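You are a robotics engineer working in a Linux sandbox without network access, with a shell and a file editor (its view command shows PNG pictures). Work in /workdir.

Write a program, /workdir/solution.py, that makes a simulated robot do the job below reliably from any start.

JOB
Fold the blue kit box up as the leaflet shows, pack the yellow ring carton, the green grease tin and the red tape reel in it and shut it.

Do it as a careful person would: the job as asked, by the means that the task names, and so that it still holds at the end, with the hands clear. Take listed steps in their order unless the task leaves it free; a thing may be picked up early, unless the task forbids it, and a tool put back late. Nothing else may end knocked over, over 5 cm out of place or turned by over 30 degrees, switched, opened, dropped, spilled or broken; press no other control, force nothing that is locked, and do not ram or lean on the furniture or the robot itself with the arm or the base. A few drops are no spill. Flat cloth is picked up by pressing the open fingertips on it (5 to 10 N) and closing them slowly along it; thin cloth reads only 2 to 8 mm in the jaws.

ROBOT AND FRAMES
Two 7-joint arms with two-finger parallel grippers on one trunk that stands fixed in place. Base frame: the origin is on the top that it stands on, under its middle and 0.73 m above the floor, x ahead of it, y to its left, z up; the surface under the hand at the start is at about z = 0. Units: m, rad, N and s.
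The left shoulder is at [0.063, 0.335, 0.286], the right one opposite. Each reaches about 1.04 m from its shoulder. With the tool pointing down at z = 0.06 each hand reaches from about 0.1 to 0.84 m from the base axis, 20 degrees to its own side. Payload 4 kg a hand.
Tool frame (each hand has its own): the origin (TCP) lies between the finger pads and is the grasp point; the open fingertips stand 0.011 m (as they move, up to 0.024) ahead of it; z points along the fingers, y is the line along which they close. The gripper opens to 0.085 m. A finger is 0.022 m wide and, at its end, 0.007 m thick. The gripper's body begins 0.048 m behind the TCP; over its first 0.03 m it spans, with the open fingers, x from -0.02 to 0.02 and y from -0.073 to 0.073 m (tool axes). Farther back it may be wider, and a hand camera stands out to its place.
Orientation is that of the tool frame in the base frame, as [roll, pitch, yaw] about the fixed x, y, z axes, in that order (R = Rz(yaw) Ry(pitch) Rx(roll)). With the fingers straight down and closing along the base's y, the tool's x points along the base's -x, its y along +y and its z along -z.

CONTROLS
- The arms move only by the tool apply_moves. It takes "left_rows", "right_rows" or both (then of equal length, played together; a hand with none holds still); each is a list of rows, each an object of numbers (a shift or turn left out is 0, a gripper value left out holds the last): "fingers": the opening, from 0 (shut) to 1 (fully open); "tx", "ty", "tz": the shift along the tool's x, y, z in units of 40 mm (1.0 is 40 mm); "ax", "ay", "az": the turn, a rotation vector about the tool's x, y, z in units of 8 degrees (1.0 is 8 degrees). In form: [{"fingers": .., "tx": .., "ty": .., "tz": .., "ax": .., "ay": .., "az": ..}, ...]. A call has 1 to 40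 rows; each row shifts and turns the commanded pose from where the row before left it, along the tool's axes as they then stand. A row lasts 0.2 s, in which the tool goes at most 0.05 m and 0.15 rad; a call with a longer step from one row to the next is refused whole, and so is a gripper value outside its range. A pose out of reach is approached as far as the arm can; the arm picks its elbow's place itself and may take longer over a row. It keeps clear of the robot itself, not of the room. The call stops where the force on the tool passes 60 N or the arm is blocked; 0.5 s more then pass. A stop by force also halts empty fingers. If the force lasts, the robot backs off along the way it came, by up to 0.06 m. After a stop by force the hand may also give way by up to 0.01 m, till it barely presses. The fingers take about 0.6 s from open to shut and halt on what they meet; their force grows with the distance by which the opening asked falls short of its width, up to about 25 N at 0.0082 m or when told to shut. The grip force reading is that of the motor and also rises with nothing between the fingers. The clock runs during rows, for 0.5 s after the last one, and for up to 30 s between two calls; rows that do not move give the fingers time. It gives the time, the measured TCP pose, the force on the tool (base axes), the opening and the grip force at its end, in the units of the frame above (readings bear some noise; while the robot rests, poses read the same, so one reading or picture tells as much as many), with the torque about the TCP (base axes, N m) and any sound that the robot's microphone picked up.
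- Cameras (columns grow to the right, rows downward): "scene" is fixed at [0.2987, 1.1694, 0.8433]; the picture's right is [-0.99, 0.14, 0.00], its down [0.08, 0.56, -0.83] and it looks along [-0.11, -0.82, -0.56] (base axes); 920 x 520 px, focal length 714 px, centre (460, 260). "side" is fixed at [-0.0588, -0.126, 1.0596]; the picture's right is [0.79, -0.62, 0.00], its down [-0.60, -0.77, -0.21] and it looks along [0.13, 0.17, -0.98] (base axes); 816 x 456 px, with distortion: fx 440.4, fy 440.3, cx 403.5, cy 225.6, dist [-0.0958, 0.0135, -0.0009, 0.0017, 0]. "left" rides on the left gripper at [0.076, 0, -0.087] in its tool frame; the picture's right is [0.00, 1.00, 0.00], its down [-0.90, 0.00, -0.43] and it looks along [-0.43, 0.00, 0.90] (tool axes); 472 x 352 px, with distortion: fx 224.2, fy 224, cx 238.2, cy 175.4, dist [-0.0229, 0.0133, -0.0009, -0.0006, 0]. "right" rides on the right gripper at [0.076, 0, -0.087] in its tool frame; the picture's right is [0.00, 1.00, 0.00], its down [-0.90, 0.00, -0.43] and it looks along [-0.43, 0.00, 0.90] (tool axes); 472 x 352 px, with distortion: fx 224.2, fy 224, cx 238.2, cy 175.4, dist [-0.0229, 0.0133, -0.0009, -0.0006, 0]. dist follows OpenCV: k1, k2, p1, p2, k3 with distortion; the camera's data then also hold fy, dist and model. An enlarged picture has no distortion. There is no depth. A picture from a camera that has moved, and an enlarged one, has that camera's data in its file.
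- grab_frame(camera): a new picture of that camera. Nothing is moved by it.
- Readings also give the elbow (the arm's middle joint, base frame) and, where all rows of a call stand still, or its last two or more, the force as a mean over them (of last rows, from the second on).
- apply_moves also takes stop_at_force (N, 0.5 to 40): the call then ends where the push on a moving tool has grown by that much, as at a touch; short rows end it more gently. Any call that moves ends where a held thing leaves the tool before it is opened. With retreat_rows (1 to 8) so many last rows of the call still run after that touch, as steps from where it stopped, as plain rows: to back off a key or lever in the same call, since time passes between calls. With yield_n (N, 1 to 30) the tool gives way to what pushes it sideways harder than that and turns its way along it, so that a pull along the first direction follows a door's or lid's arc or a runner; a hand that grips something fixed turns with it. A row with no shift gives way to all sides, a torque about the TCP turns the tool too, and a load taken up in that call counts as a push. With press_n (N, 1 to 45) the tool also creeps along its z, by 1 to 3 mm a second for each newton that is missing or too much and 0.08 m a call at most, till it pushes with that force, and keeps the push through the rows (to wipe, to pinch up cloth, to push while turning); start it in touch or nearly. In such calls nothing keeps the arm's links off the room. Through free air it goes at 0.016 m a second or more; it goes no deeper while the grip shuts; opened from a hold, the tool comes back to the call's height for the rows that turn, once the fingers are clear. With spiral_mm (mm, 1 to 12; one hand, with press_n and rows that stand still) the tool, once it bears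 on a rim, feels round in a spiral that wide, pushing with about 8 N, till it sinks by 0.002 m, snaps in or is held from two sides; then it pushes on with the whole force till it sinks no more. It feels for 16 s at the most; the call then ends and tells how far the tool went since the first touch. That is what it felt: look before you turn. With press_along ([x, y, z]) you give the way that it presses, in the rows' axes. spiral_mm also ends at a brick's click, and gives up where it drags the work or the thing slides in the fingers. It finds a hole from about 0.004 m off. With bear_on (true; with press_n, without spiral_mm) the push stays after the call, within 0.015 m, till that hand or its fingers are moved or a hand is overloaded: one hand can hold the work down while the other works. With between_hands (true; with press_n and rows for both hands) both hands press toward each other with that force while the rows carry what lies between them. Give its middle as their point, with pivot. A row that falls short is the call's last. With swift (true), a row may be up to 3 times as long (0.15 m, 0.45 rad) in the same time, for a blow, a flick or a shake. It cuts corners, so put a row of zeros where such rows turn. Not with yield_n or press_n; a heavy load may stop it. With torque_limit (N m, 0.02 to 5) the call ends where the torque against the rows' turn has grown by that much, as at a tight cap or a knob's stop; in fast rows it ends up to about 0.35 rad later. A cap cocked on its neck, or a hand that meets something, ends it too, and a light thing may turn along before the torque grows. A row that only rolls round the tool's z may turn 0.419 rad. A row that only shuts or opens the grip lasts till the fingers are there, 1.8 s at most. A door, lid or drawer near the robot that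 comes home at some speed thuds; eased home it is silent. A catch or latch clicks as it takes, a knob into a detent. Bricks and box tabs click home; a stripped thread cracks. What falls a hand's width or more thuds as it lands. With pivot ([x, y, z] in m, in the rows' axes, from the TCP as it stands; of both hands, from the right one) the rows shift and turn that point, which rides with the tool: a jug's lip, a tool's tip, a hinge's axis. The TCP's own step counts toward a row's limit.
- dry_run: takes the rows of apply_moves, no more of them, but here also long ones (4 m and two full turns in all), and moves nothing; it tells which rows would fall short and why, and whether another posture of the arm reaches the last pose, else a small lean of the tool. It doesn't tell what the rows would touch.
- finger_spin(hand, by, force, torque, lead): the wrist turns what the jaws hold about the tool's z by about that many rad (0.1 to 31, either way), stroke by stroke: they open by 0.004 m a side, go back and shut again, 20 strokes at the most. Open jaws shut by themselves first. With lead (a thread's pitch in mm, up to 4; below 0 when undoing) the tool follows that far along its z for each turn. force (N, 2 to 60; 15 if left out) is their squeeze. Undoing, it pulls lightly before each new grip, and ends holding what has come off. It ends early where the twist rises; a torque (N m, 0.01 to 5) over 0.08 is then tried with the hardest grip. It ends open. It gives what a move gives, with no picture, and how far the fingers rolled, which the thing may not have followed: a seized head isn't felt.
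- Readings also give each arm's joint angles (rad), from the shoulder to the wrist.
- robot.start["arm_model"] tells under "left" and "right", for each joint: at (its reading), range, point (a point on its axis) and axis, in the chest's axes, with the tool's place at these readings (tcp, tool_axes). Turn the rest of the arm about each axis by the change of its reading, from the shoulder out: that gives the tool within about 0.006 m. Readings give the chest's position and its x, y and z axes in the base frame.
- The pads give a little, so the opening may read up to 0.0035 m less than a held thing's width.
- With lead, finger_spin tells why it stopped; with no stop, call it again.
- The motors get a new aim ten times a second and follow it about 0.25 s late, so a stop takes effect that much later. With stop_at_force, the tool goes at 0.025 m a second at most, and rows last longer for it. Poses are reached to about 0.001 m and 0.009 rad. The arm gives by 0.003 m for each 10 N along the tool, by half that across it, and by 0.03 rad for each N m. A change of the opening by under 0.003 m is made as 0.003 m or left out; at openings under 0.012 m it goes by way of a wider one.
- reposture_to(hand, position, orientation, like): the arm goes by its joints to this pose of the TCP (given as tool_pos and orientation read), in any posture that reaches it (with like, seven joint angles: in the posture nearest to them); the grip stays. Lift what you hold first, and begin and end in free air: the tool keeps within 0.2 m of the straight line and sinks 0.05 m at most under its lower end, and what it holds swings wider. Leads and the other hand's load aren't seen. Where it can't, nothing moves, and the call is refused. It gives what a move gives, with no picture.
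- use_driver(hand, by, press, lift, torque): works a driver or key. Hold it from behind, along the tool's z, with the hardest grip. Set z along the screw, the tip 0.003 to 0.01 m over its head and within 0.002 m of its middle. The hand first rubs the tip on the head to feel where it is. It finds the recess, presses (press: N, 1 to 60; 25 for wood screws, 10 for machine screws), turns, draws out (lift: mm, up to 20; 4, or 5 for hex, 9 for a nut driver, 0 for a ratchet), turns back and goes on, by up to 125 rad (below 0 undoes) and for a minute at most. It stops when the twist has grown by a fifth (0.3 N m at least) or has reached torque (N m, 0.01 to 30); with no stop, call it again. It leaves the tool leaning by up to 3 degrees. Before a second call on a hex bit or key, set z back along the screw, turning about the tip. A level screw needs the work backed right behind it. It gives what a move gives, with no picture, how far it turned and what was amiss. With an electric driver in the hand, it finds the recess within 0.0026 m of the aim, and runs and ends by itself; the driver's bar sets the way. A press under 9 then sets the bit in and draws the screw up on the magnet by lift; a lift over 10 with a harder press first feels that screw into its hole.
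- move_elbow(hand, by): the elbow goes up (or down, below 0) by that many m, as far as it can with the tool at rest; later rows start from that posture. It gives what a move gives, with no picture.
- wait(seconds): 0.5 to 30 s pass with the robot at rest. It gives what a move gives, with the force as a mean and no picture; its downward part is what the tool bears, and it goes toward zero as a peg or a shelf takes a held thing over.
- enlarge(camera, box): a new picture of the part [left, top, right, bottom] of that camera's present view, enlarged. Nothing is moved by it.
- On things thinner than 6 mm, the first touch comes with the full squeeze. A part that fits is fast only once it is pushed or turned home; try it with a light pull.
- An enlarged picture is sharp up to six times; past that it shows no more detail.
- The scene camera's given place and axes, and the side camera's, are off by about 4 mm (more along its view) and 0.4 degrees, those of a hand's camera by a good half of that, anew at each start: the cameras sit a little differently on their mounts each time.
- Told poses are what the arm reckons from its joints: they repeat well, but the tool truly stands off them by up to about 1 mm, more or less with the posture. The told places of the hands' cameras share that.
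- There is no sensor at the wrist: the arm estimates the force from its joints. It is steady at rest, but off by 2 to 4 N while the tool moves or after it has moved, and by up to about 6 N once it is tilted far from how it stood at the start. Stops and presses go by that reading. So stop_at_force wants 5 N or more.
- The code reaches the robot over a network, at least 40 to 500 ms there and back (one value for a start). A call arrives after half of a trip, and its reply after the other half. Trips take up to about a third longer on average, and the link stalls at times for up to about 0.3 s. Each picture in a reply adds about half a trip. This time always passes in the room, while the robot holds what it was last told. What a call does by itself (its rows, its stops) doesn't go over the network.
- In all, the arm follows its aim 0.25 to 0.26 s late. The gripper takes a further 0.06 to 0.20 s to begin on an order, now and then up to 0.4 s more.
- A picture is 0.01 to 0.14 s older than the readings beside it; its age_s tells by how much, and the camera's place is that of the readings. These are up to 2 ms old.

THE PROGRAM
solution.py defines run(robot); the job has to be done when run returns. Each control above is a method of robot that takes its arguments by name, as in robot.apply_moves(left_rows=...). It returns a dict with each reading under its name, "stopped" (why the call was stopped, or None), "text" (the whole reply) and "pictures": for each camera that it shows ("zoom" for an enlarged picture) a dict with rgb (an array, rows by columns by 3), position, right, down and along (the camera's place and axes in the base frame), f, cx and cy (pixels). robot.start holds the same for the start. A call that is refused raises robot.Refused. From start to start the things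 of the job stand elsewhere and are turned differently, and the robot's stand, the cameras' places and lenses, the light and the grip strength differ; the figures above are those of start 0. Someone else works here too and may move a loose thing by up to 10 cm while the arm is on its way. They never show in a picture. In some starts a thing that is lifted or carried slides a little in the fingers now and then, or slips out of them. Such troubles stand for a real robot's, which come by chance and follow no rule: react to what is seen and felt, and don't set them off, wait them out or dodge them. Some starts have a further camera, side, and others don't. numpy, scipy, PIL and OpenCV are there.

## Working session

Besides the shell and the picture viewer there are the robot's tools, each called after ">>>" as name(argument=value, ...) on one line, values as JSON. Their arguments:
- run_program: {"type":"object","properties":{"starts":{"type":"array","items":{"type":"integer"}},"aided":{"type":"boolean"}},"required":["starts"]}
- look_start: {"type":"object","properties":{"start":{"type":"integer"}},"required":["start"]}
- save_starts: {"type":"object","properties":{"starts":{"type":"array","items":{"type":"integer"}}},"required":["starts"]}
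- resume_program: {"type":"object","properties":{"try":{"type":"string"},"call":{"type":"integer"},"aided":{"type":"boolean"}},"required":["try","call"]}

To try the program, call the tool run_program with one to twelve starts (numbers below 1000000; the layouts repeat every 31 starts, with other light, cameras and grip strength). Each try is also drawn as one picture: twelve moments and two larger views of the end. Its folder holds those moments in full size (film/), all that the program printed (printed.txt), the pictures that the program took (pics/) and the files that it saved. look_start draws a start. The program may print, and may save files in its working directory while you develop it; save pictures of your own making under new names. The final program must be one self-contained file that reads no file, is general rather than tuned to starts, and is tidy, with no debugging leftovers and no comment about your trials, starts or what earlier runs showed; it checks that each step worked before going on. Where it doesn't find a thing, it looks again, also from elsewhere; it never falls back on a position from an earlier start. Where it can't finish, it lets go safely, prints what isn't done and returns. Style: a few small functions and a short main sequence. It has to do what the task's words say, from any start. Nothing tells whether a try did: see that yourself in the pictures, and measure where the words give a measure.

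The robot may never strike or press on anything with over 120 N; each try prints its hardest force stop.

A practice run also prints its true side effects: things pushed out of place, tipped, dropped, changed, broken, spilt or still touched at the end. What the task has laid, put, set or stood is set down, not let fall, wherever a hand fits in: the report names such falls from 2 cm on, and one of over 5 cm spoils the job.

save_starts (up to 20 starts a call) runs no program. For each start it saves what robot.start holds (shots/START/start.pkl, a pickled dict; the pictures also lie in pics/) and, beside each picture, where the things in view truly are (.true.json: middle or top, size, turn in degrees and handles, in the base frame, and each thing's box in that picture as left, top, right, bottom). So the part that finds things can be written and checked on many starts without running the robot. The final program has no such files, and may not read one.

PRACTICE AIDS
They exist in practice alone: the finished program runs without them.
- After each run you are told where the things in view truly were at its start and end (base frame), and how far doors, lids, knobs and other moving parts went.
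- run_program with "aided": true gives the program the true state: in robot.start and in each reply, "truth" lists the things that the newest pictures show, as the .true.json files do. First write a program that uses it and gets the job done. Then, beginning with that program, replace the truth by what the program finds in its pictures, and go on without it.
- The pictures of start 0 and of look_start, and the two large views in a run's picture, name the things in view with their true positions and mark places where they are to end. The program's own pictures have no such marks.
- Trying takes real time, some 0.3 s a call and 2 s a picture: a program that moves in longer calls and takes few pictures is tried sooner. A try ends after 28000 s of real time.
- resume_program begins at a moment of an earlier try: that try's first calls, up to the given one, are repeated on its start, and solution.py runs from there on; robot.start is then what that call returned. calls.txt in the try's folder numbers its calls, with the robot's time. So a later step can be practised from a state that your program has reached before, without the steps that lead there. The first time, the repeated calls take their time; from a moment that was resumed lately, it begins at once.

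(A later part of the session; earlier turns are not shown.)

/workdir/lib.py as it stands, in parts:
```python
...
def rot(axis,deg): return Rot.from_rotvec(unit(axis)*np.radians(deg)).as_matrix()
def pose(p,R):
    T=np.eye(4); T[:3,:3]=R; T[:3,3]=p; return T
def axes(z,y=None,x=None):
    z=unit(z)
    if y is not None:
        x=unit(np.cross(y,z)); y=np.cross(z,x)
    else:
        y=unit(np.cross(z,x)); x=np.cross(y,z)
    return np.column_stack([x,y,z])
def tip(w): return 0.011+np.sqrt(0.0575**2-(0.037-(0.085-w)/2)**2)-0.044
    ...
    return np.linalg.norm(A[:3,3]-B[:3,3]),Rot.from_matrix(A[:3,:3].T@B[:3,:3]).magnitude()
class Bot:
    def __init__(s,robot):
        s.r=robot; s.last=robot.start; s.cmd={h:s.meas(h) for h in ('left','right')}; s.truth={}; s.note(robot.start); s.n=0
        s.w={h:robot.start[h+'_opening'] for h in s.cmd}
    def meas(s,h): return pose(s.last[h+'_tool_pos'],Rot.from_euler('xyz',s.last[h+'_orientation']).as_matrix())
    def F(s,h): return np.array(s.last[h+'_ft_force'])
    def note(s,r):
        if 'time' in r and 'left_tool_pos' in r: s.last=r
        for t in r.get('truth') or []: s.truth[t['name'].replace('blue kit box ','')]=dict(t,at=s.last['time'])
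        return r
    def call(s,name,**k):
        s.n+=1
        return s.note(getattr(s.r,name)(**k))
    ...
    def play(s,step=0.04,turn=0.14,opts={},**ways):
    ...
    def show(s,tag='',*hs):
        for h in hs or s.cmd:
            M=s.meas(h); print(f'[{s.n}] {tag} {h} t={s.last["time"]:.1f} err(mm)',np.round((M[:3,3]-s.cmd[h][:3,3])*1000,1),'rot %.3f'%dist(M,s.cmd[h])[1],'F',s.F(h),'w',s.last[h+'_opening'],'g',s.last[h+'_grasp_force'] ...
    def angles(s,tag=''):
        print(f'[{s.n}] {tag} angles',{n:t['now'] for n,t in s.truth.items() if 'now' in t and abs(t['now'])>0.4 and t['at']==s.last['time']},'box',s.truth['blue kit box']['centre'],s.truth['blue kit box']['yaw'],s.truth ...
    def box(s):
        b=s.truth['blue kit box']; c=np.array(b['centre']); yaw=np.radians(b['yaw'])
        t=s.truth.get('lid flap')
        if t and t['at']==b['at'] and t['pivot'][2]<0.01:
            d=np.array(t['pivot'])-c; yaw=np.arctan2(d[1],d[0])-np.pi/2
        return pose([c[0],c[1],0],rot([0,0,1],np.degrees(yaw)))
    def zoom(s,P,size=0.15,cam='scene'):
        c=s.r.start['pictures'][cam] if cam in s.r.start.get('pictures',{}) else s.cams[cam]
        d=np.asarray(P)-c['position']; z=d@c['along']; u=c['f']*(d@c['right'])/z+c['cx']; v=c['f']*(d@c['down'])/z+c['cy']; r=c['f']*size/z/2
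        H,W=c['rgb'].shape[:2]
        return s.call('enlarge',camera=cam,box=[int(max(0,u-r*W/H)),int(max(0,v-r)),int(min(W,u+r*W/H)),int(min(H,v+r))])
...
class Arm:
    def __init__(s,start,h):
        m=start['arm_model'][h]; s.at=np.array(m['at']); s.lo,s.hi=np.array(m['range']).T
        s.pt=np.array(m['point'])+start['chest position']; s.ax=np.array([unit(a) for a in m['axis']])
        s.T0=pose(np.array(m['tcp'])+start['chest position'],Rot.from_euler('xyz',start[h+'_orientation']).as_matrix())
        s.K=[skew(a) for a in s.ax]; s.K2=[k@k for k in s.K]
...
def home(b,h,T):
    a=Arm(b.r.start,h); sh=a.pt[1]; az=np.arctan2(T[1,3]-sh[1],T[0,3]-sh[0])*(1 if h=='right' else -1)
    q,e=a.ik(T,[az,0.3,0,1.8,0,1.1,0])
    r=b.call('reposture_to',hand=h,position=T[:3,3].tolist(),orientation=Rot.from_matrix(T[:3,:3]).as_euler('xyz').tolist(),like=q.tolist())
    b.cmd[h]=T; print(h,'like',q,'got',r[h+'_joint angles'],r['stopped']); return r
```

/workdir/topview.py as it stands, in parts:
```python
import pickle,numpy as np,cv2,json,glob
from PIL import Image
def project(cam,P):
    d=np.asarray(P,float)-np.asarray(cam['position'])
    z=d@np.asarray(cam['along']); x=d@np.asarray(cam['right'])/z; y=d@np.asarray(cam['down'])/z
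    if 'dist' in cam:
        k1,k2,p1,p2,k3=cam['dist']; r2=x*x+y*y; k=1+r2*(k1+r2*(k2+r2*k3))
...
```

```bash
cd /workdir; cat >> lib.py <<'EOF'
def tool(B,p,R,w=0.0,side=0.0):
    "tool pose with the fingertip point (side along tool y) at p in frame B"
    return B@pose(np.array(p,float)-R@np.array([0,side,tip(w)]),R)
def down(cam_deg,lean=0,to_deg=0):
    "tool down, camera side towards cam_deg; wrist leans by lean towards to_deg"
    R=rot([0,0,1],cam_deg)@axes([0,0,-1],x=[1,0,0])
    a=np.radians(to_deg)
    return rot([-np.sin(a),np.cos(a),0],lean)@R
def up(T,dz):
    T=T.copy(); T[2,3]+=dz; return T
I4=np.eye(4)
EOF
cat > exp/e2.py <<'EOF'
def run(robot):
    b=Bot(robot); B=b.box()
    t0=time.time()
    b.play(left=[up(b.cmd['left'],0.05)],right=[up(b.cmd['right'],0.14)])
    home(b,'left',pose([0.33,0.30,0.30],down(-30)))
    w=0.085
    home(b,'right',tool(B,[0,0.04,0.3],down(180),w)); b.show()
    r=b.play(right=[tool(B,[0,0.04,0.02],down(180),w)]); b.show()
    for z in (0.006,0.004,0.002,0.0,-0.002):
        r=b.play(right=[tool(B,[0,0.04,z],down(180),w)]); b.show(z,'right')
    G=pose([0.275,0.03,0],rot([0,0,1],180))
    b.play(right=[tool(G,[0,0.04,-0.002],down(180),w)],step=0.015); b.show('dragged','right')
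    b.play(right=[tool(G,[0,0.04,0.05],down(180),w)]); b.show('up','right')
    print(time.time()-t0)
    b.zoom(b.meas('right')[:3,3]+[0,0,0.09],0.32); b.angles()
    b.play(right=[(tool(G,[0,0.04,0.05],down(270),0),0.0)]); b.show('up','right')
    b.zoom(b.meas('right')[:3,3]+[0,0,0.09],0.32); b.angles()
    b.play(right=[(tool(G,[0,0.04,0.05],down(135),0),0.0)]); b.show('up','right')
    b.zoom(b.meas('right')[:3,3]+[0,0,0.09],0.32); b.angles()
    b.zoom(b.meas('right')[:3,3]+[0,0,0.02],0.12); b.angles()
    b.play(right=[(tool(G,[0,0.04,0.05],down(225),0),0.085)]); b.show('up','right')
    b.zoom(b.meas('right')[:3,3]+[0,0,0.09],0.32); b.angles()
    print(time.time()-t0)
EOF
./mk exp/e2.py
```

```text
(no output)
```

>>> run_program(starts=[8], aided=true)

```text
start 8: the program ran to its end; ended at 42 s after 19 calls; force stops 0; side effects: none; picture: runs/005_start8/film.png
truly, at the start (base frame, m): blue kit box middle [0.214, 0.049, 0.002], turned -172.0 degrees; yellow ring carton middle [0.186, 0.325, 0.009], turned 36.0 degrees; blue kit box inside top [0.214, 0.047, 0.003], turned -172.0 degrees; green grease tin middle [0.176, -0.363, 0.009], turned 133.0 degrees; red tape reel middle [0.038, -0.222, 0.009], turned 64.0 degrees; leaflet middle [0.511, -0.101, 0.133], turned -90.0 degrees; blue kit box left lid wing middle [0.332, -0.137, 0.002], turned to 0.0 degrees (shut 90.0, open 0.0); blue kit box lid flap middle [0.253, -0.237, 0.002], turned to 0.0 degrees (shut 90.0, open 0.0); blue kit box lid middle [0.241, -0.147, 0.002], turned to 0.0 degrees (shut 90.0, open 0.0); blue kit box left front ear middle [0.3, 0.164, 0.002], turned to 0.0 degrees (shut 90.0, open 0.0); blue kit box left side middle [0.314, 0.063, 0.002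], turned to 0.0 degrees (shut 90.0, open 0.0); blue kit box left back ear middle [0.327, -0.037, 0.002], turned to 0.0 degrees (shut 90.0, open 0.0); blue kit box front wall middle [0.2, 0.149, 0.002], turned to -0.0 degrees (shut 90.0, open 0.0); blue kit box wall top middle [0.197, 0.172, 0.002], turned to 0.0 degrees (shut 90.0, open 0.0); blue kit box inner wall middle [0.194, 0.194, 0.002], turned to 0.0 degrees (shut 90.0, open 0.0); blue kit box right lid wing middle [0.15, -0.162, 0.002], turned to 0.0 degrees (shut 90.0, open 0.0)
truly, at the end (base frame, m): blue kit box middle [0.254, 0.041, 0.002], turned -176.0 degrees; yellow ring carton middle [0.186, 0.325, 0.009], turned 36.0 degrees; blue kit box inside top [0.254, 0.039, 0.003], turned -176.0 degrees; green grease tin middle [0.176, -0.363, 0.009], turned 133.0 degrees; red tape reel middle [0.038, -0.222, 0.009], turned 64.0 degrees; blue kit box back wall middle [0.261, -0.06, 0.002], turned to 0.0 degrees (shut 90.0, open 0.0); blue kit box left back ear middle [0.362, -0.053, 0.002], turned to 0.3 degrees (shut 90.0, open 0.0); blue kit box left side middle [0.355, 0.047, 0.002], turned to 0.2 degrees (shut 90.0, open 0.0); blue kit box right back ear middle [0.16, -0.066, 0.002], turned to 0.2 degrees (shut 90.0, open 0.0); blue kit box right side middle [0.153, 0.034, 0.002], turned to 0.2 degrees (shut 90.0, open 0.0); blue kit box lid middle [0.267, -0.156, 0.002], turned to -0.0 degrees (shut 90.0, open 0.0); blue kit box front wall middle [0.248, 0.142, 0.002], turned to 0.0 degrees (shut 90.0, open 0.0); blue kit box left lid wing middle [0.359, -0.153, 0.002], turned to 0.0 degrees (shut 90.0, open 0.0); blue kit box left front ear middle [0.348, 0.149, 0.002], turned to 0.0 degrees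 (shut 90.0, open 0.0); blue kit box wall top middle [0.246, 0.164, 0.002], turned to 0.0 degrees (shut 90.0, open 0.0); blue kit box right lid wing middle [0.176, -0.165, 0.002], turned to 0.0 degrees (shut 90.0, open 0.0)
truly, parts that move: blue kit box left lid wing turns from 90 (shut) to 0 (open) degrees: 0 at the start, 0 to 0 on the way, 0 at the end; blue kit box lid flap turns from 90 (shut) to 0 (open) degrees: 0 at the start, 0 to 0 on the way, 0 at the end; blue kit box lid turns from 90 (shut) to 0 (open) degrees: 0 at the start, 0 to 0 on the way, -0 at the end; blue kit box left front ear turns from 90 (shut) to 0 (open) degrees: 0 at the start, 0 to 0 on the way, 0 at the end; blue kit box left side turns from 90 (shut) to 0 (open) degrees: 0 at the start, 0 to 0.2 on the way, 0.2 at the end; blue kit box left back ear turns from 90 (shut) to 0 (open) degrees: 0 at the start, 0 to 0.3 on the way, 0.3 at the end; blue kit box front wall turns from 90 (shut) to 0 (open) degrees: -0 at the start, -0 to -0 on the way, 0 at the end; blue kit box wall top turns from 90 (shut) to 0 (open) degrees: 0 at the start, 0 to 0 on the way, 0 at the end
left like [ 0.106  -0.0654  0.      1.9472  0.0003  1.2603  0.4171] got [0.066, -0.065, -0.038, 1.946, 0.0, 1.26, 0.422] None
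right like [ 1.1285  0.1695  0.0001  1.659  -0.0001  1.3132 -0.9922] got [1.075, 0.171, -0.061, 1.66, 0.009, 1.312, -0.998] None
[3]  left t=19.1 err(mm) [-0.2  0.4  0.2] rot 0.004 F [-0.1 -0.9 -0.3] w 0.0851 g 0.3
[3]  right t=19.1 err(mm) [ 0.3 -0.6 -0.1] rot 0.003 F [ 0.3  1.9 -1.4] w 0.0851 g 0.1
[4]  left t=21.5 err(mm) [-0.2  0.4  0.2] rot 0.004 F [ 0.2 -1.2 -0.5] w 0.0851 g 0.0
[4]  right t=21.5 err(mm) [-0.2 -0.3 -0. ] rot 0.005 F [ 0.4  0.1 -0.7] w 0.0851 g 0.1
[5] 0.006 right t=22.5 err(mm) [ 0.1  0.3 -0.3] rot 0.005 F [0.9 1.8 0.7] w 0.0851 g 0.1
[6] 0.004 right t=23.5 err(mm) [-0.   0.3 -0.2] rot 0.005 F [0.8 2.  0.9] w 0.0851 g 0.1
[7] 0.002 right t=24.6 err(mm) [-0.   0.3  0.7] rot 0.005 F [0.7 1.2 2.9] w 0.0851 g 0.7
[8] 0.0 right t=25.6 err(mm) [-0.   0.3  2.6] rot 0.004 F [0.4 0.6 6.4] w 0.0851 g 0.3
[9] -0.002 right t=26.6 err(mm) [-0.   0.4  4.5] rot 0.004 F [-0.2 -0.3 11.1] w 0.0857 g 0.9
[10] dragged right t=28.2 err(mm) [-1.7  1.9  3.7] rot 0.009 F [-3.6  2.2  8.2] w 0.0865 g 1.5
[11] up right t=29.4 err(mm) [-0.4 -0.1  0.2] rot 0.005 F [-0.2  2.8 -0.1] w 0.0851 g 0.0
15.77921748161316
[12]  angles {} box [0.254, 0.041, 0.002] -176.0 0
[13] up right t=33.0 err(mm) [ 0.4  0.1 -0. ] rot 0.004 F [-0.5 -0.5 -0.2] w 0.0 g 19.3
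[14]  angles {} box [0.254, 0.041, 0.002] -176.0 0
[15] up right t=37.6 err(mm) [-0.6 -0.3  0.3] rot 0.005 F [0.3 0.7 0.9] w 0.0 g 19.9
[16]  angles {} box [0.254, 0.041, 0.002] -176.0 0
[17]  angles {} box [0.254, 0.041, 0.002] -176.0 0
[18] up right t=41.6 err(mm) [ 0.   0.5 -0. ] rot 0.008 F [-0.3  1.3 -0.7] w 0.0851 g 0.0
[19]  angles {} box [0.254, 0.041, 0.002] -176.0 0
24.801219940185547
```

```bash
cd /workdir; cat > mont.py <<'EOF'
import sys,glob
from PIL import Image,ImageDraw
# usage: mont.py out cols width files...
out,cols,w=sys.argv[1],int(sys.argv[2]),int(sys.argv[3]); fs=sys.argv[4:]
ims=[Image.open(f).convert('RGB') for f in fs]
h=max(int(i.height*w/i.width) for i in ims)
W=Image.new('RGB',(cols*w,h*((len(ims)+cols-1)//cols)))
for k,(i,f) in enumerate(zip(ims,fs)):
    i=i.resize((w,int(i.height*w/i.width)),Image.LANCZOS); ImageDraw.Draw(i).text((3,3),f.split('/')[-1][:-4],fill=(255,255,0)); W.paste(i,((k%cols)*w,(k//cols)*h))
W.save(out)
EOF
python3 mont.py v/m.png 2 800 runs/005_start8/pics/*zoom.png
```

```text
(no output)
```

View /workdir/v/m.png

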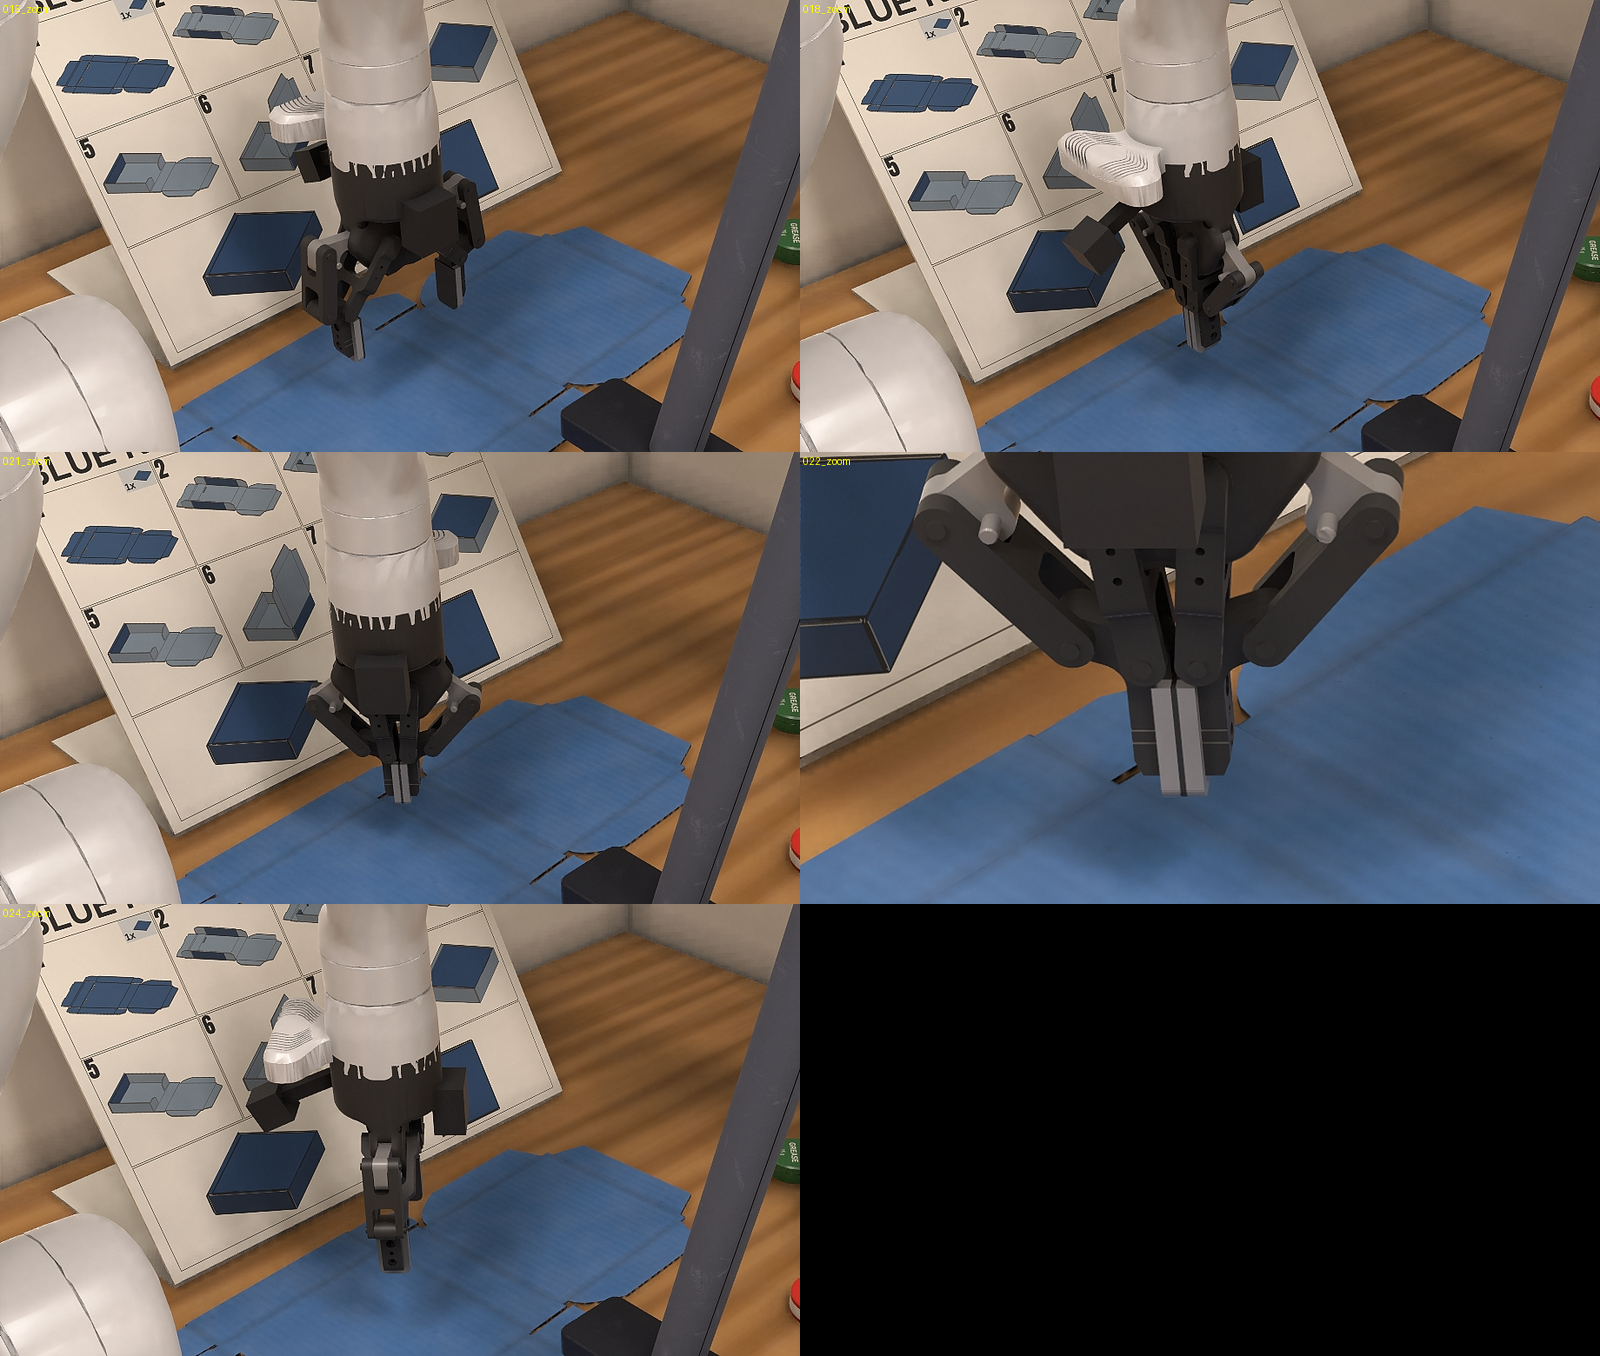

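```bash
cd /workdir; python3 - <<'EOF'
import re
s=open('lib.py').read()
s=s.replace("""        m=start['arm_model'][h];""","""        start=START
        m=start['arm_model'][h];""")
s=s.replace("class Bot:","""import pickle
START=None
def use(n):
    global START
    START=pickle.load(open(f'/workdir/shots/{n}/start.pkl','rb'))
class Bot:""")
s=s.replace("c=s.r.start['pictures'][cam] if cam in s.r.start.get('pictures',{}) else s.cams[cam]","c=START['pictures'][cam]")
s=s.replace("""        s.r=robot; s.last=robot.start; s.cmd""","""        s.r=robot; s.last=robot.start if 'left_tool_pos' in robot.start else robot.wait(seconds=0.5); s.cmd""")
s=s.replace("s.w={h:robot.start[h+'_opening'] for h in s.cmd}","s.w={h:s.last[h+'_opening'] for h in s.cmd}")
s=s.replace("""        for t in r.get('truth') or []: s.truth""","""        if r.get('truth'): s.tn=getattr(s,'n',0)
        for t in r.get('truth') or []: s.truth""")
open('lib.py','w').write(s)
EOF
cat > exp/e3.py <<'EOF'
def run(robot):
    use(8)
    b=Bot(robot); b.zoom([0.25,0.04,0],0.3); B=b.box(); print(B)
    Rh=down(180,20,80)
    b.play(right=[(tool(B,[0.03,0.04,0.03],Rh),0.0)])
    b.play(right=[tool(B,[0.03,0.04,-0.006],Rh)],step=0.01); b.show('hold','right')
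    Rp=down(180,0,180)
    E=0.1205
    b.play(left=[(tool(B,[-0.15,-0.04,0.2],Rp),0.0),tool(B,[-E-0.011-0.006,-0.04,0.02],Rp)]); b.show('left')
    b.play(left=[tool(B,[-E-0.011-0.006,-0.04,0.0007],Rp)],step=0.01); b.show('down','left')
    for d in (-0.002,0,0.001,0.002,0.003):
        b.play(left=[tool(B,[-E-0.011+d,-0.04,0.0007],Rp)],step=0.01); b.show(f'in {d}','left')
    b.zoom((B@[-0.12,-0.04,0.01,1])[:3],0.1); b.angles()
    for z in (0.003,0.006,0.01,0.015):
        x=0.0815+np.sqrt(0.039**2-z**2)
        b.play(left=[tool(B,[-x-0.011+0.003,-0.04,z],Rp)],step=0.01); b.show(f'up {z}','left')
        b.zoom((B@[-0.12,-0.04,0.01,1])[:3],0.1); b.angles()
EOF
./mk exp/e3.py
```

```text
(no output)
```

>>> resume_program(try="005_start8", call=11, aided=true)

```text
start 8: the program ran to its end; ended at 48 s after 19 calls; force stops 0; side effects: kit box is still touched; picture: runs/006_start8/film.png
truly, at the start (base frame, m): blue kit box middle [0.214, 0.049, 0.002], turned -172.0 degrees; yellow ring carton middle [0.186, 0.325, 0.009], turned 36.0 degrees; blue kit box inside top [0.214, 0.047, 0.003], turned -172.0 degrees; green grease tin middle [0.176, -0.363, 0.009], turned 133.0 degrees; red tape reel middle [0.038, -0.222, 0.009], turned 64.0 degrees; leaflet middle [0.511, -0.101, 0.133], turned -90.0 degrees; blue kit box left lid wing middle [0.332, -0.137, 0.002], turned to 0.0 degrees (shut 90.0, open 0.0); blue kit box lid flap middle [0.253, -0.237, 0.002], turned to 0.0 degrees (shut 90.0, open 0.0); blue kit box lid middle [0.241, -0.147, 0.002], turned to 0.0 degrees (shut 90.0, open 0.0); blue kit box left front ear middle [0.3, 0.164, 0.002], turned to 0.0 degrees (shut 90.0, open 0.0); blue kit box left side middle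 [0.314, 0.063, 0.002], turned to 0.0 degrees (shut 90.0, open 0.0); blue kit box left back ear middle [0.327, -0.037, 0.002], turned to 0.0 degrees (shut 90.0, open 0.0); blue kit box front wall middle [0.2, 0.149, 0.002], turned to -0.0 degrees (shut 90.0, open 0.0); blue kit box wall top middle [0.197, 0.172, 0.002], turned to 0.0 degrees (shut 90.0, open 0.0); blue kit box inner wall middle [0.194, 0.194, 0.002], turned to 0.0 degrees (shut 90.0, open 0.0); blue kit box right lid wing middle [0.15, -0.162, 0.002], turned to 0.0 degrees (shut 90.0, open 0.0)
truly, at the end (base frame, m): blue kit box middle [0.254, 0.041, 0.001], turned -176.0 degrees; yellow ring carton middle [0.186, 0.325, 0.009], turned 36.0 degrees; blue kit box inside top [0.254, 0.039, 0.003], turned -176.0 degrees; green grease tin middle [0.176, -0.363, 0.009], turned 133.0 degrees; red tape reel middle [0.038, -0.222, 0.009], turned 64.0 degrees; blue kit box left side middle [0.355, 0.048, 0.002], turned to 0.6 degrees (shut 90.0, open 0.0); blue kit box back wall middle [0.261, -0.06, 0.002], turned to 0.2 degrees (shut 90.0, open 0.0); blue kit box left front ear middle [0.348, 0.15, 0.002], turned to 0.0 degrees (shut 90.0, open 0.0); blue kit box right side middle [0.153, 0.034, 0.002], turned to 0.2 degrees (shut 90.0, open 0.0); blue kit box right back ear middle [0.16, -0.066, 0.002], turned to 0.3 degrees (shut 90.0, open 0.0); blue kit box left back ear middle [0.362, -0.053, 0.002], turned to 0.3 degrees (shut 90.0, open 0.0); blue kit box front wall middle [0.247, 0.142, 0.002], turned to 0.0 degrees (shut 90.0, open 0.0); blue kit box lid middle [0.268, -0.156, 0.002], turned to -0.1 degrees (shut 90.0, open 0.0); blue kit box wall top middle [0.246, 0.165, 0.002], turned to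 0.0 degrees (shut 90.0, open 0.0); blue kit box right lid wing middle [0.176, -0.165, 0.002], turned to 0.0 degrees (shut 90.0, open 0.0); blue kit box right front ear middle [0.147, 0.136, 0.002], turned to 0.0 degrees (shut 90.0, open 0.0)
truly, parts that move: blue kit box left lid wing turns from 90 (shut) to 0 (open) degrees: 0 at the start, 0 to 0 on the way, 0 at the end; blue kit box lid flap turns from 90 (shut) to 0 (open) degrees: 0 at the start, 0 to 0 on the way, 0 at the end; blue kit box lid turns from 90 (shut) to 0 (open) degrees: 0 at the start, -0.1 to 0 on the way, -0.1 at the end; blue kit box left front ear turns from 90 (shut) to 0 (open) degrees: 0 at the start, 0 to 0 on the way, 0 at the end; blue kit box left side turns from 90 (shut) to 0 (open) degrees: 0 at the start, 0 to 5.9 on the way, 0.6 at the end; blue kit box left back ear turns from 90 (shut) to 0 (open) degrees: 0 at the start, 0 to 0.3 on the way, 0.3 at the end; blue kit box front wall turns from 90 (shut) to 0 (open) degrees: -0 at the start, -0 to -0 on the way, 0 at the end; blue kit box wall top turns from 90 (shut) to 0 (open) degrees: 0 at the start, 0 to 0 on the way, 0 at the end
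[[-0.9976  0.0698  0.      0.254 ]
 [-0.0698 -0.9976  0.      0.041 ]
 [ 0.      0.      1.      0.    ]
 [ 0.      0.      0.      1.    ]]
[3] hold right t=32.8 err(mm) [ 0.3 -0.7  8.8] rot 0.013 F [-2.2 -3.6 23.6] w 0.0 g 19.3
[4] left left t=35.9 err(mm) [ 0.7 -0.9  0.1] rot 0.008 F [-1.  -1.6  0.1] w 0.0 g 20.0
[4] left right t=35.9 err(mm) [ 0.3 -0.6  8.7] rot 0.014 F [-2.2 -3.7 23.7] w 0.0 g 19.1
[5] down left t=37.0 err(mm) [ 0.6 -0.8  1.5] rot 0.010 F [-1.2 -1.5  2.3] w 0.0 g 20.1
[6] in -0.002 left t=38.0 err(mm) [ 0.9 -0.1  0.1] rot 0.008 F [-0.1 -1.   0.8] w 0.0 g 20.9
[7] in 0 left t=39.0 err(mm) [ 0.8 -0.7 -0.1] rot 0.008 F [ 0.3 -0.9  0.1] w 0.0 g 20.1
[8] in 0.001 left t=40.0 err(mm) [ 1.5 -0.4 -0. ] rot 0.008 F [ 2.5 -0.8 -0.1] w 0.0 g 14.7
[9] in 0.002 left t=41.0 err(mm) [ 2.4 -0.3  0.1] rot 0.009 F [ 4.  -0.9 -0.4] w 0.0 g 15.4
[10] in 0.003 left t=42.0 err(mm) [ 3.3 -0.3  0.3] rot 0.010 F [ 4.9  0.4 -0.4] w 0.0 g 15.4
[11]  angles {'left side': 0.8} box [0.254, 0.041, 0.002] -176.0 0
[12] up 0.003 left t=43.4 err(mm) [ 3.5 -0.3  0.2] rot 0.012 F [ 5.4 -0.5 -1.7] w 0.0 g 15.1
[13]  angles {'left side': 3.6} box [0.254, 0.041, 0.002] -176.0 0
[14] up 0.006 left t=44.9 err(mm) [ 3.3 -0.4 -0.3] rot 0.009 F [ 3.6  0.1 -1.2] w 0.0 g 15.4
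[15]  angles {'left side': 5.9} box [0.254, 0.041, 0.002] -176.0 0
[16] up 0.01 left t=46.2 err(mm) [ 1.3 -0.2  0.6] rot 0.008 F [-1.3 -0.9  0. ] w 0.0 g 20.5
[17]  angles {'left side': 0.6} box [0.254, 0.041, 0.002] -176.0 0
[18] up 0.015 left t=47.6 err(mm) [ 1.1 -0.3  0.1] rot 0.008 F [-1.1 -2.   0.4] w 0.0 g 20.4
[19]  angles {'left side': 0.6} box [0.254, 0.041, 0.001] -176.0 0
```

```bash
cd /workdir; python3 mont.py v/m.png 3 600 $(ls runs/006_start8/pics/*zoom.png | tail -5)
```

```text
(no output)
```

View /workdir/v/m.png

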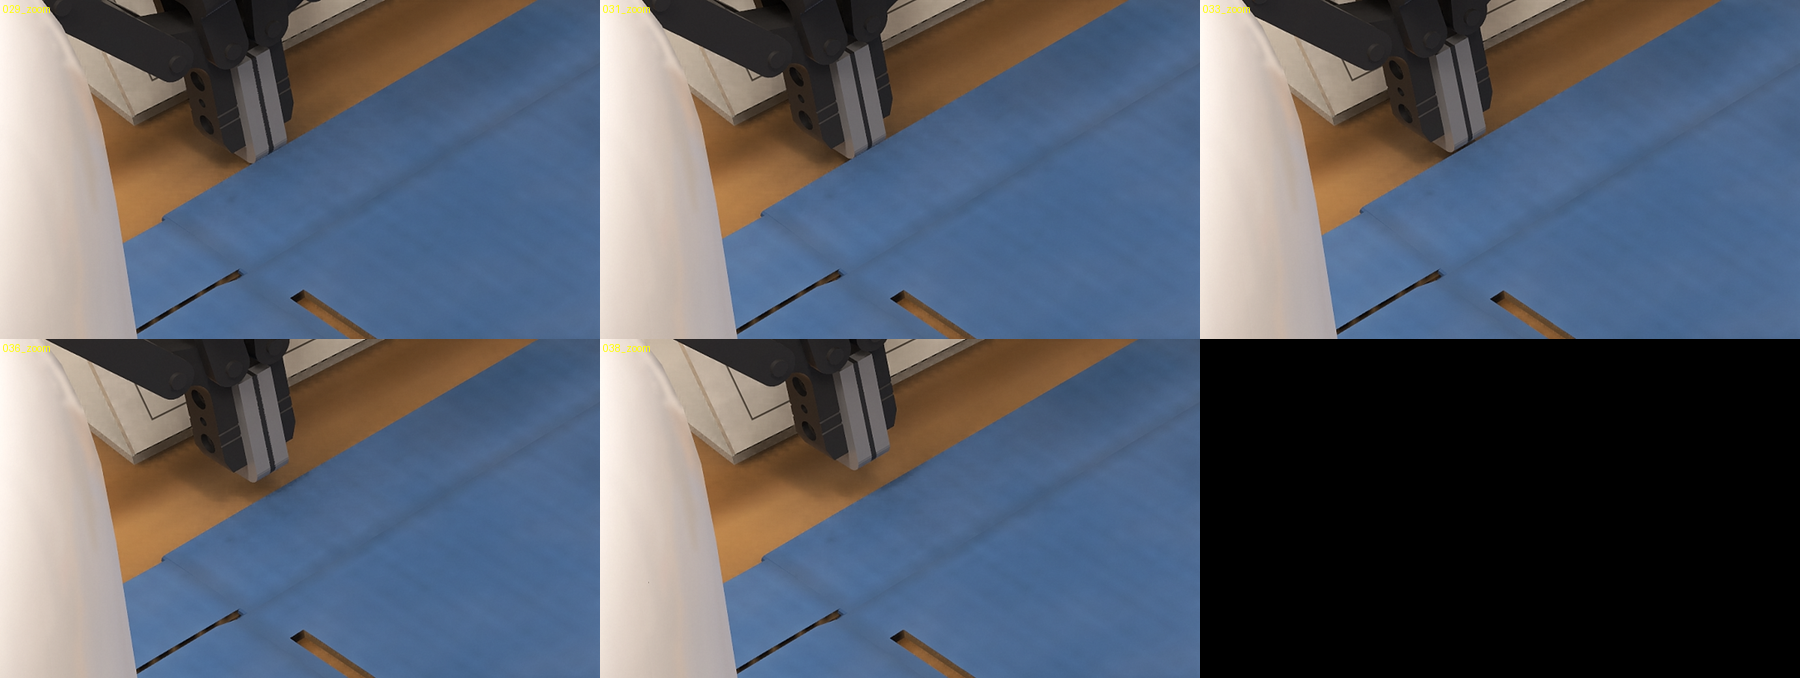

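```bash
cd /workdir; cat > exp/e4.py <<'EOF'
def corner(B,p,R,off,w=0.0):
    "tool pose so that the tool-frame point (off x, off y, tip) lies at p"
    return B@pose(np.array(p,float)-R@np.array([off[0],off[1],tip(w)]),R)
def run(robot):
    use(8)
    b=Bot(robot); b.zoom([0.25,0.04,0],0.3); B=b.box()
    b.cmd['right']=b.meas('right')
    lean=15
    Rp=down(180,lean,180)
    H=0.0815; L=0.039
    C=lambda x,z:corner(B,[-x,-0.04,z],Rp,(-0.011,0))
    see=lambda tag:(b.zoom((B@[-0.10,-0.04,0.02,1])[:3],0.14),b.angles(tag),b.show(tag,'left'))
    b.play(left=[(C(0.15,0.2),0.0),C(H+L+0.006,0.02)])
    b.play(left=[C(H+L+0.006,0.0005)],step=0.01); b.show('down','left')
    way=[C(H+L-0.005,0.0005)]
    for th in range(5,46,5):
        t=np.radians(th); way.append(C(H+L*np.cos(t)-0.005,0.0005+L*np.sin(t)*0.8))
    b.play(left=way,step=0.004); see('arc')
    def at(th,r=0.025):
        t=np.radians(th); return C(H+r*np.cos(t)+0.0015*np.sin(t),0.0015+r*np.sin(t)-0.0015*np.cos(t))
    for th in (80,90,105,120,135,150):
        b.play(left=[at(a) for a in range(70,th+1,5)],step=0.005); see(f'push {th}')
        b.play(left=[at(a) for a in range(th,69,-5)]+[C(H+L+0.002,0.01)],step=0.01); see(f'free {th}')
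        b.play(left=[C(H+0.015,0.015)],step=0.005)
    b.play(left=[C(H+L+0.002,0.01)],step=0.01)
    for i in range(3):
        b.call('wait',seconds=10); see('waited')
EOF
./mk exp/e4.py
```

```text
(no output)
```

>>> resume_program(try="006_start8", call=14, aided=true)

```text
start 8: the program ran to its end; ended at 133 s after 42 calls; force stops 0; side effects: kit box is still touched; picture: runs/007_start8/film.png
truly, at the start (base frame, m): blue kit box middle [0.214, 0.049, 0.002], turned -172.0 degrees; yellow ring carton middle [0.186, 0.325, 0.009], turned 36.0 degrees; blue kit box inside top [0.214, 0.047, 0.003], turned -172.0 degrees; green grease tin middle [0.176, -0.363, 0.009], turned 133.0 degrees; red tape reel middle [0.038, -0.222, 0.009], turned 64.0 degrees; leaflet middle [0.511, -0.101, 0.133], turned -90.0 degrees; blue kit box left lid wing middle [0.332, -0.137, 0.002], turned to 0.0 degrees (shut 90.0, open 0.0); blue kit box lid flap middle [0.253, -0.237, 0.002], turned to 0.0 degrees (shut 90.0, open 0.0); blue kit box lid middle [0.241, -0.147, 0.002], turned to 0.0 degrees (shut 90.0, open 0.0); blue kit box left front ear middle [0.3, 0.164, 0.002], turned to 0.0 degrees (shut 90.0, open 0.0); blue kit box left side middle [0.314, 0.063, 0.002], turned to 0.0 degrees (shut 90.0, open 0.0); blue kit box left back ear middle [0.327, -0.037, 0.002], turned to 0.0 degrees (shut 90.0, open 0.0); blue kit box front wall middle [0.2, 0.149, 0.002], turned to -0.0 degrees (shut 90.0, open 0.0); blue kit box wall top middle [0.197, 0.172, 0.002], turned to 0.0 degrees (shut 90.0, open 0.0); blue kit box inner wall middle [0.194, 0.194, 0.002], turned to 0.0 degrees (shut 90.0, open 0.0); blue kit box right lid wing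 middle [0.15, -0.162, 0.002], turned to 0.0 degrees (shut 90.0, open 0.0)
truly, at the end (base frame, m): blue kit box middle [0.255, 0.042, 0.002], turned -176.0 degrees; yellow ring carton middle [0.186, 0.325, 0.009], turned 36.0 degrees; blue kit box inside top [0.255, 0.04, 0.003], turned -176.0 degrees; green grease tin middle [0.176, -0.363, 0.009], turned 133.0 degrees; red tape reel middle [0.038, -0.222, 0.009], turned 64.0 degrees; blue kit box left side middle [0.356, 0.048, 0.002], turned to 0.2 degrees (shut 90.0, open 0.0); blue kit box back wall middle [0.261, -0.06, 0.002], turned to 0.2 degrees (shut 90.0, open 0.0); blue kit box left front ear middle [0.349, 0.15, 0.002], turned to -0.0 degrees (shut 90.0, open 0.0); blue kit box right side middle [0.154, 0.035, 0.002], turned to 0.3 degrees (shut 90.0, open 0.0); blue kit box right back ear middle [0.161, -0.065, 0.002], turned to 0.3 degrees (shut 90.0, open 0.0); blue kit box left back ear middle [0.362, -0.052, 0.002], turned to 0.4 degrees (shut 90.0, open 0.0); blue kit box front wall middle [0.248, 0.143, 0.002], turned to 0.0 degrees (shut 90.0, open 0.0); blue kit box lid middle [0.268, -0.155, 0.002], turned to -0.2 degrees (shut 90.0, open 0.0); blue kit box right lid wing middle [0.176, -0.164, 0.002], turned to 0.0 degrees (shut 90.0, open 0.0); blue kit box wall top middle [0.247, 0.165, 0.002], turned to -0.0 degrees (shut 90.0, open 0.0); blue kit box right front ear middle [0.148, 0.137, 0.002], turned to -0.0 degrees (shut 90.0, open 0.0)
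truly, parts that move: blue kit box left lid wing turns from 90 (shut) to 0 (open) degrees: 0 at the start, 0 to 0 on the way, 0 at the end; blue kit box lid flap turns from 90 (shut) to 0 (open) degrees: 0 at the start, 0 to 0 on the way, 0 at the end; blue kit box lid turns from 90 (shut) to 0 (open) degrees: 0 at the start, -0.2 to 0 on the way, -0.2 at the end; blue kit box left front ear turns from 90 (shut) to 0 (open) degrees: 0 at the start, 0 to 0 on the way, -0 at the end; blue kit box left side turns from 90 (shut) to 0 (open) degrees: 0 at the start, 0 to 0.2 on the way, 0.2 at the end; blue kit box left back ear turns from 90 (shut) to 0 (open) degrees: 0 at the start, 0 to 0.4 on the way, 0.4 at the end; blue kit box front wall turns from 90 (shut) to 0 (open) degrees: -0 at the start, -0 to -0 on the way, 0 at the end; blue kit box wall top turns from 90 (shut) to 0 (open) degrees: 0 at the start, 0 to 0 on the way, -0 at the end
[3] down left t=37.7 err(mm) [ 1.9 -1.3  4.6] rot 0.027 F [-5.4 -0.9 10.2] w 0.0 g 20.8
[5] arc angles {} box [0.254, 0.041, 0.002] -176.0 0
[5] arc left t=40.8 err(mm) [ 1.3 -0.9  0.5] rot 0.004 F [ 0.3 -2.7 -0.9] w 0.0 g 20.4
[7] push 80 angles {} box [0.254, 0.041, 0.002] -176.0 0
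[7] push 80 left t=43.1 err(mm) [ 1.7 -1.2  0.2] rot 0.004 F [ 1.1 -2.8  1.9] w 0.0 g 20.5
[9] free 80 angles {} box [0.254, 0.041, 0.002] -176.0 0
[9] free 80 left t=45.7 err(mm) [ 1.  -0.6  0. ] rot 0.002 F [-1.2 -1.  -0.3] w 0.0 g 19.7
[12] push 90 angles {} box [0.254, 0.041, 0.002] -176.0 0
[12] push 90 left t=50.3 err(mm) [ 1.2 -1.4  0. ] rot 0.004 F [-0.7 -1.7 -0.5] w 0.0 g 20.5
[14] free 90 angles {} box [0.254, 0.041, 0.002] -176.0 0
[14] free 90 left t=53.3 err(mm) [ 1.5 -0.4 -0.1] rot 0.002 F [-0.3 -2.1  1. ] w 0.0 g 20.3
[17] push 105 angles {} box [0.254, 0.041, 0.002] -176.0 0
[17] push 105 left t=58.5 err(mm) [ 1.4 -1.   0.2] rot 0.004 F [-0.2 -2.9  1.1] w 0.0 g 20.0
[19] free 105 angles {} box [0.255, 0.041, 0.002] -176.0 0
[19] free 105 left t=62.1 err(mm) [ 1.6 -0.6  0. ] rot 0.002 F [-0.7 -0.3  0.3] w 0.0 g 20.2
[22] push 120 angles {} box [0.255, 0.041, 0.002] -176.0 0
[22] push 120 left t=67.9 err(mm) [ 0.8 -0.7  0.1] rot 0.004 F [ 0.1 -2.9  0.5] w 0.0 g 20.4
[24] free 120 angles {} box [0.255, 0.041, 0.002] -176.0 0
[24] free 120 left t=72.1 err(mm) [ 1.5 -0.4 -0.3] rot 0.002 F [-0.8 -2.7  0.4] w 0.0 g 20.0
[27] push 135 angles {} box [0.255, 0.041, 0.002] -176.0 0
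[27] push 135 left t=78.6 err(mm) [ 1.4 -1.  -0.6] rot 0.004 F [ 0.4 -1.9  0.7] w 0.0 g 19.7
[29] free 135 angles {} box [0.255, 0.041, 0.002] -176.0 0
[29] free 135 left t=83.5 err(mm) [ 1.4 -0.5  0. ] rot 0.002 F [-0.1 -3.   0. ] w 0.0 g 20.0
[32] push 150 angles {} box [0.255, 0.041, 0.002] -176.0 0
[32] push 150 left t=90.4 err(mm) [ 1.1 -1.   0. ] rot 0.004 F [ 0.9 -2.1  1.4] w 0.0 g 20.3
[34] free 150 angles {} box [0.255, 0.041, 0.002] -176.0 0
[34] free 150 left t=95.9 err(mm) [ 1.7 -0.4 -0.3] rot 0.002 F [-0.2 -1.   2.1] w 0.0 g 20.7
[38] waited angles {} box [0.255, 0.041, 0.002] -176.0 0
[38] waited left t=110.5 err(mm) [ 1.3 -1.1  0.2] rot 0.004 F [-1.3 -1.2 -0.3] w 0.0 g 20.9
[40] waited angles {} box [0.255, 0.041, 0.002] -176.0 0
[40] waited left t=121.7 err(mm) [ 1.3 -1.1  0.2] rot 0.004 F [-1.6 -1.2 -0.4] w 0.0 g 20.9
[42] waited angles {} box [0.255, 0.042, 0.002] -176.0 0
[42] waited left t=132.8 err(mm) [ 1.3 -1.1  0.2] rot 0.004 F [-1.5 -1.1 -0.4] w 0.0 g 20.4
```

```bash
cd /workdir; sed -i 's/lean=15/lean=0/; s/H+L-0.005,0.0005/H+L-0.006,0.0003/; s/H+L\*np.cos(t)-0.005,0.0005+L\*np.sin(t)\*0.8/H+L*np.cos(t)-0.006,0.0003+L*np.sin(t)*0.8/; s/range(5,46,5)/range(5,61,5)/' exp/e4.py; sed -i 's/^def corner.*$/def _c():/' exp/e4.py; cat >> lib.py <<'EOF'
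def corner(B,p,R,off,w=0.0):
    "tool pose so that the tool-frame point (off x, off y, tip) lies at p"
    return B@pose(np.array(p,float)-R@np.array([off[0],off[1],tip(w)]),R)
EOF
./mk exp/e4.py
```

```text
(no output)
```

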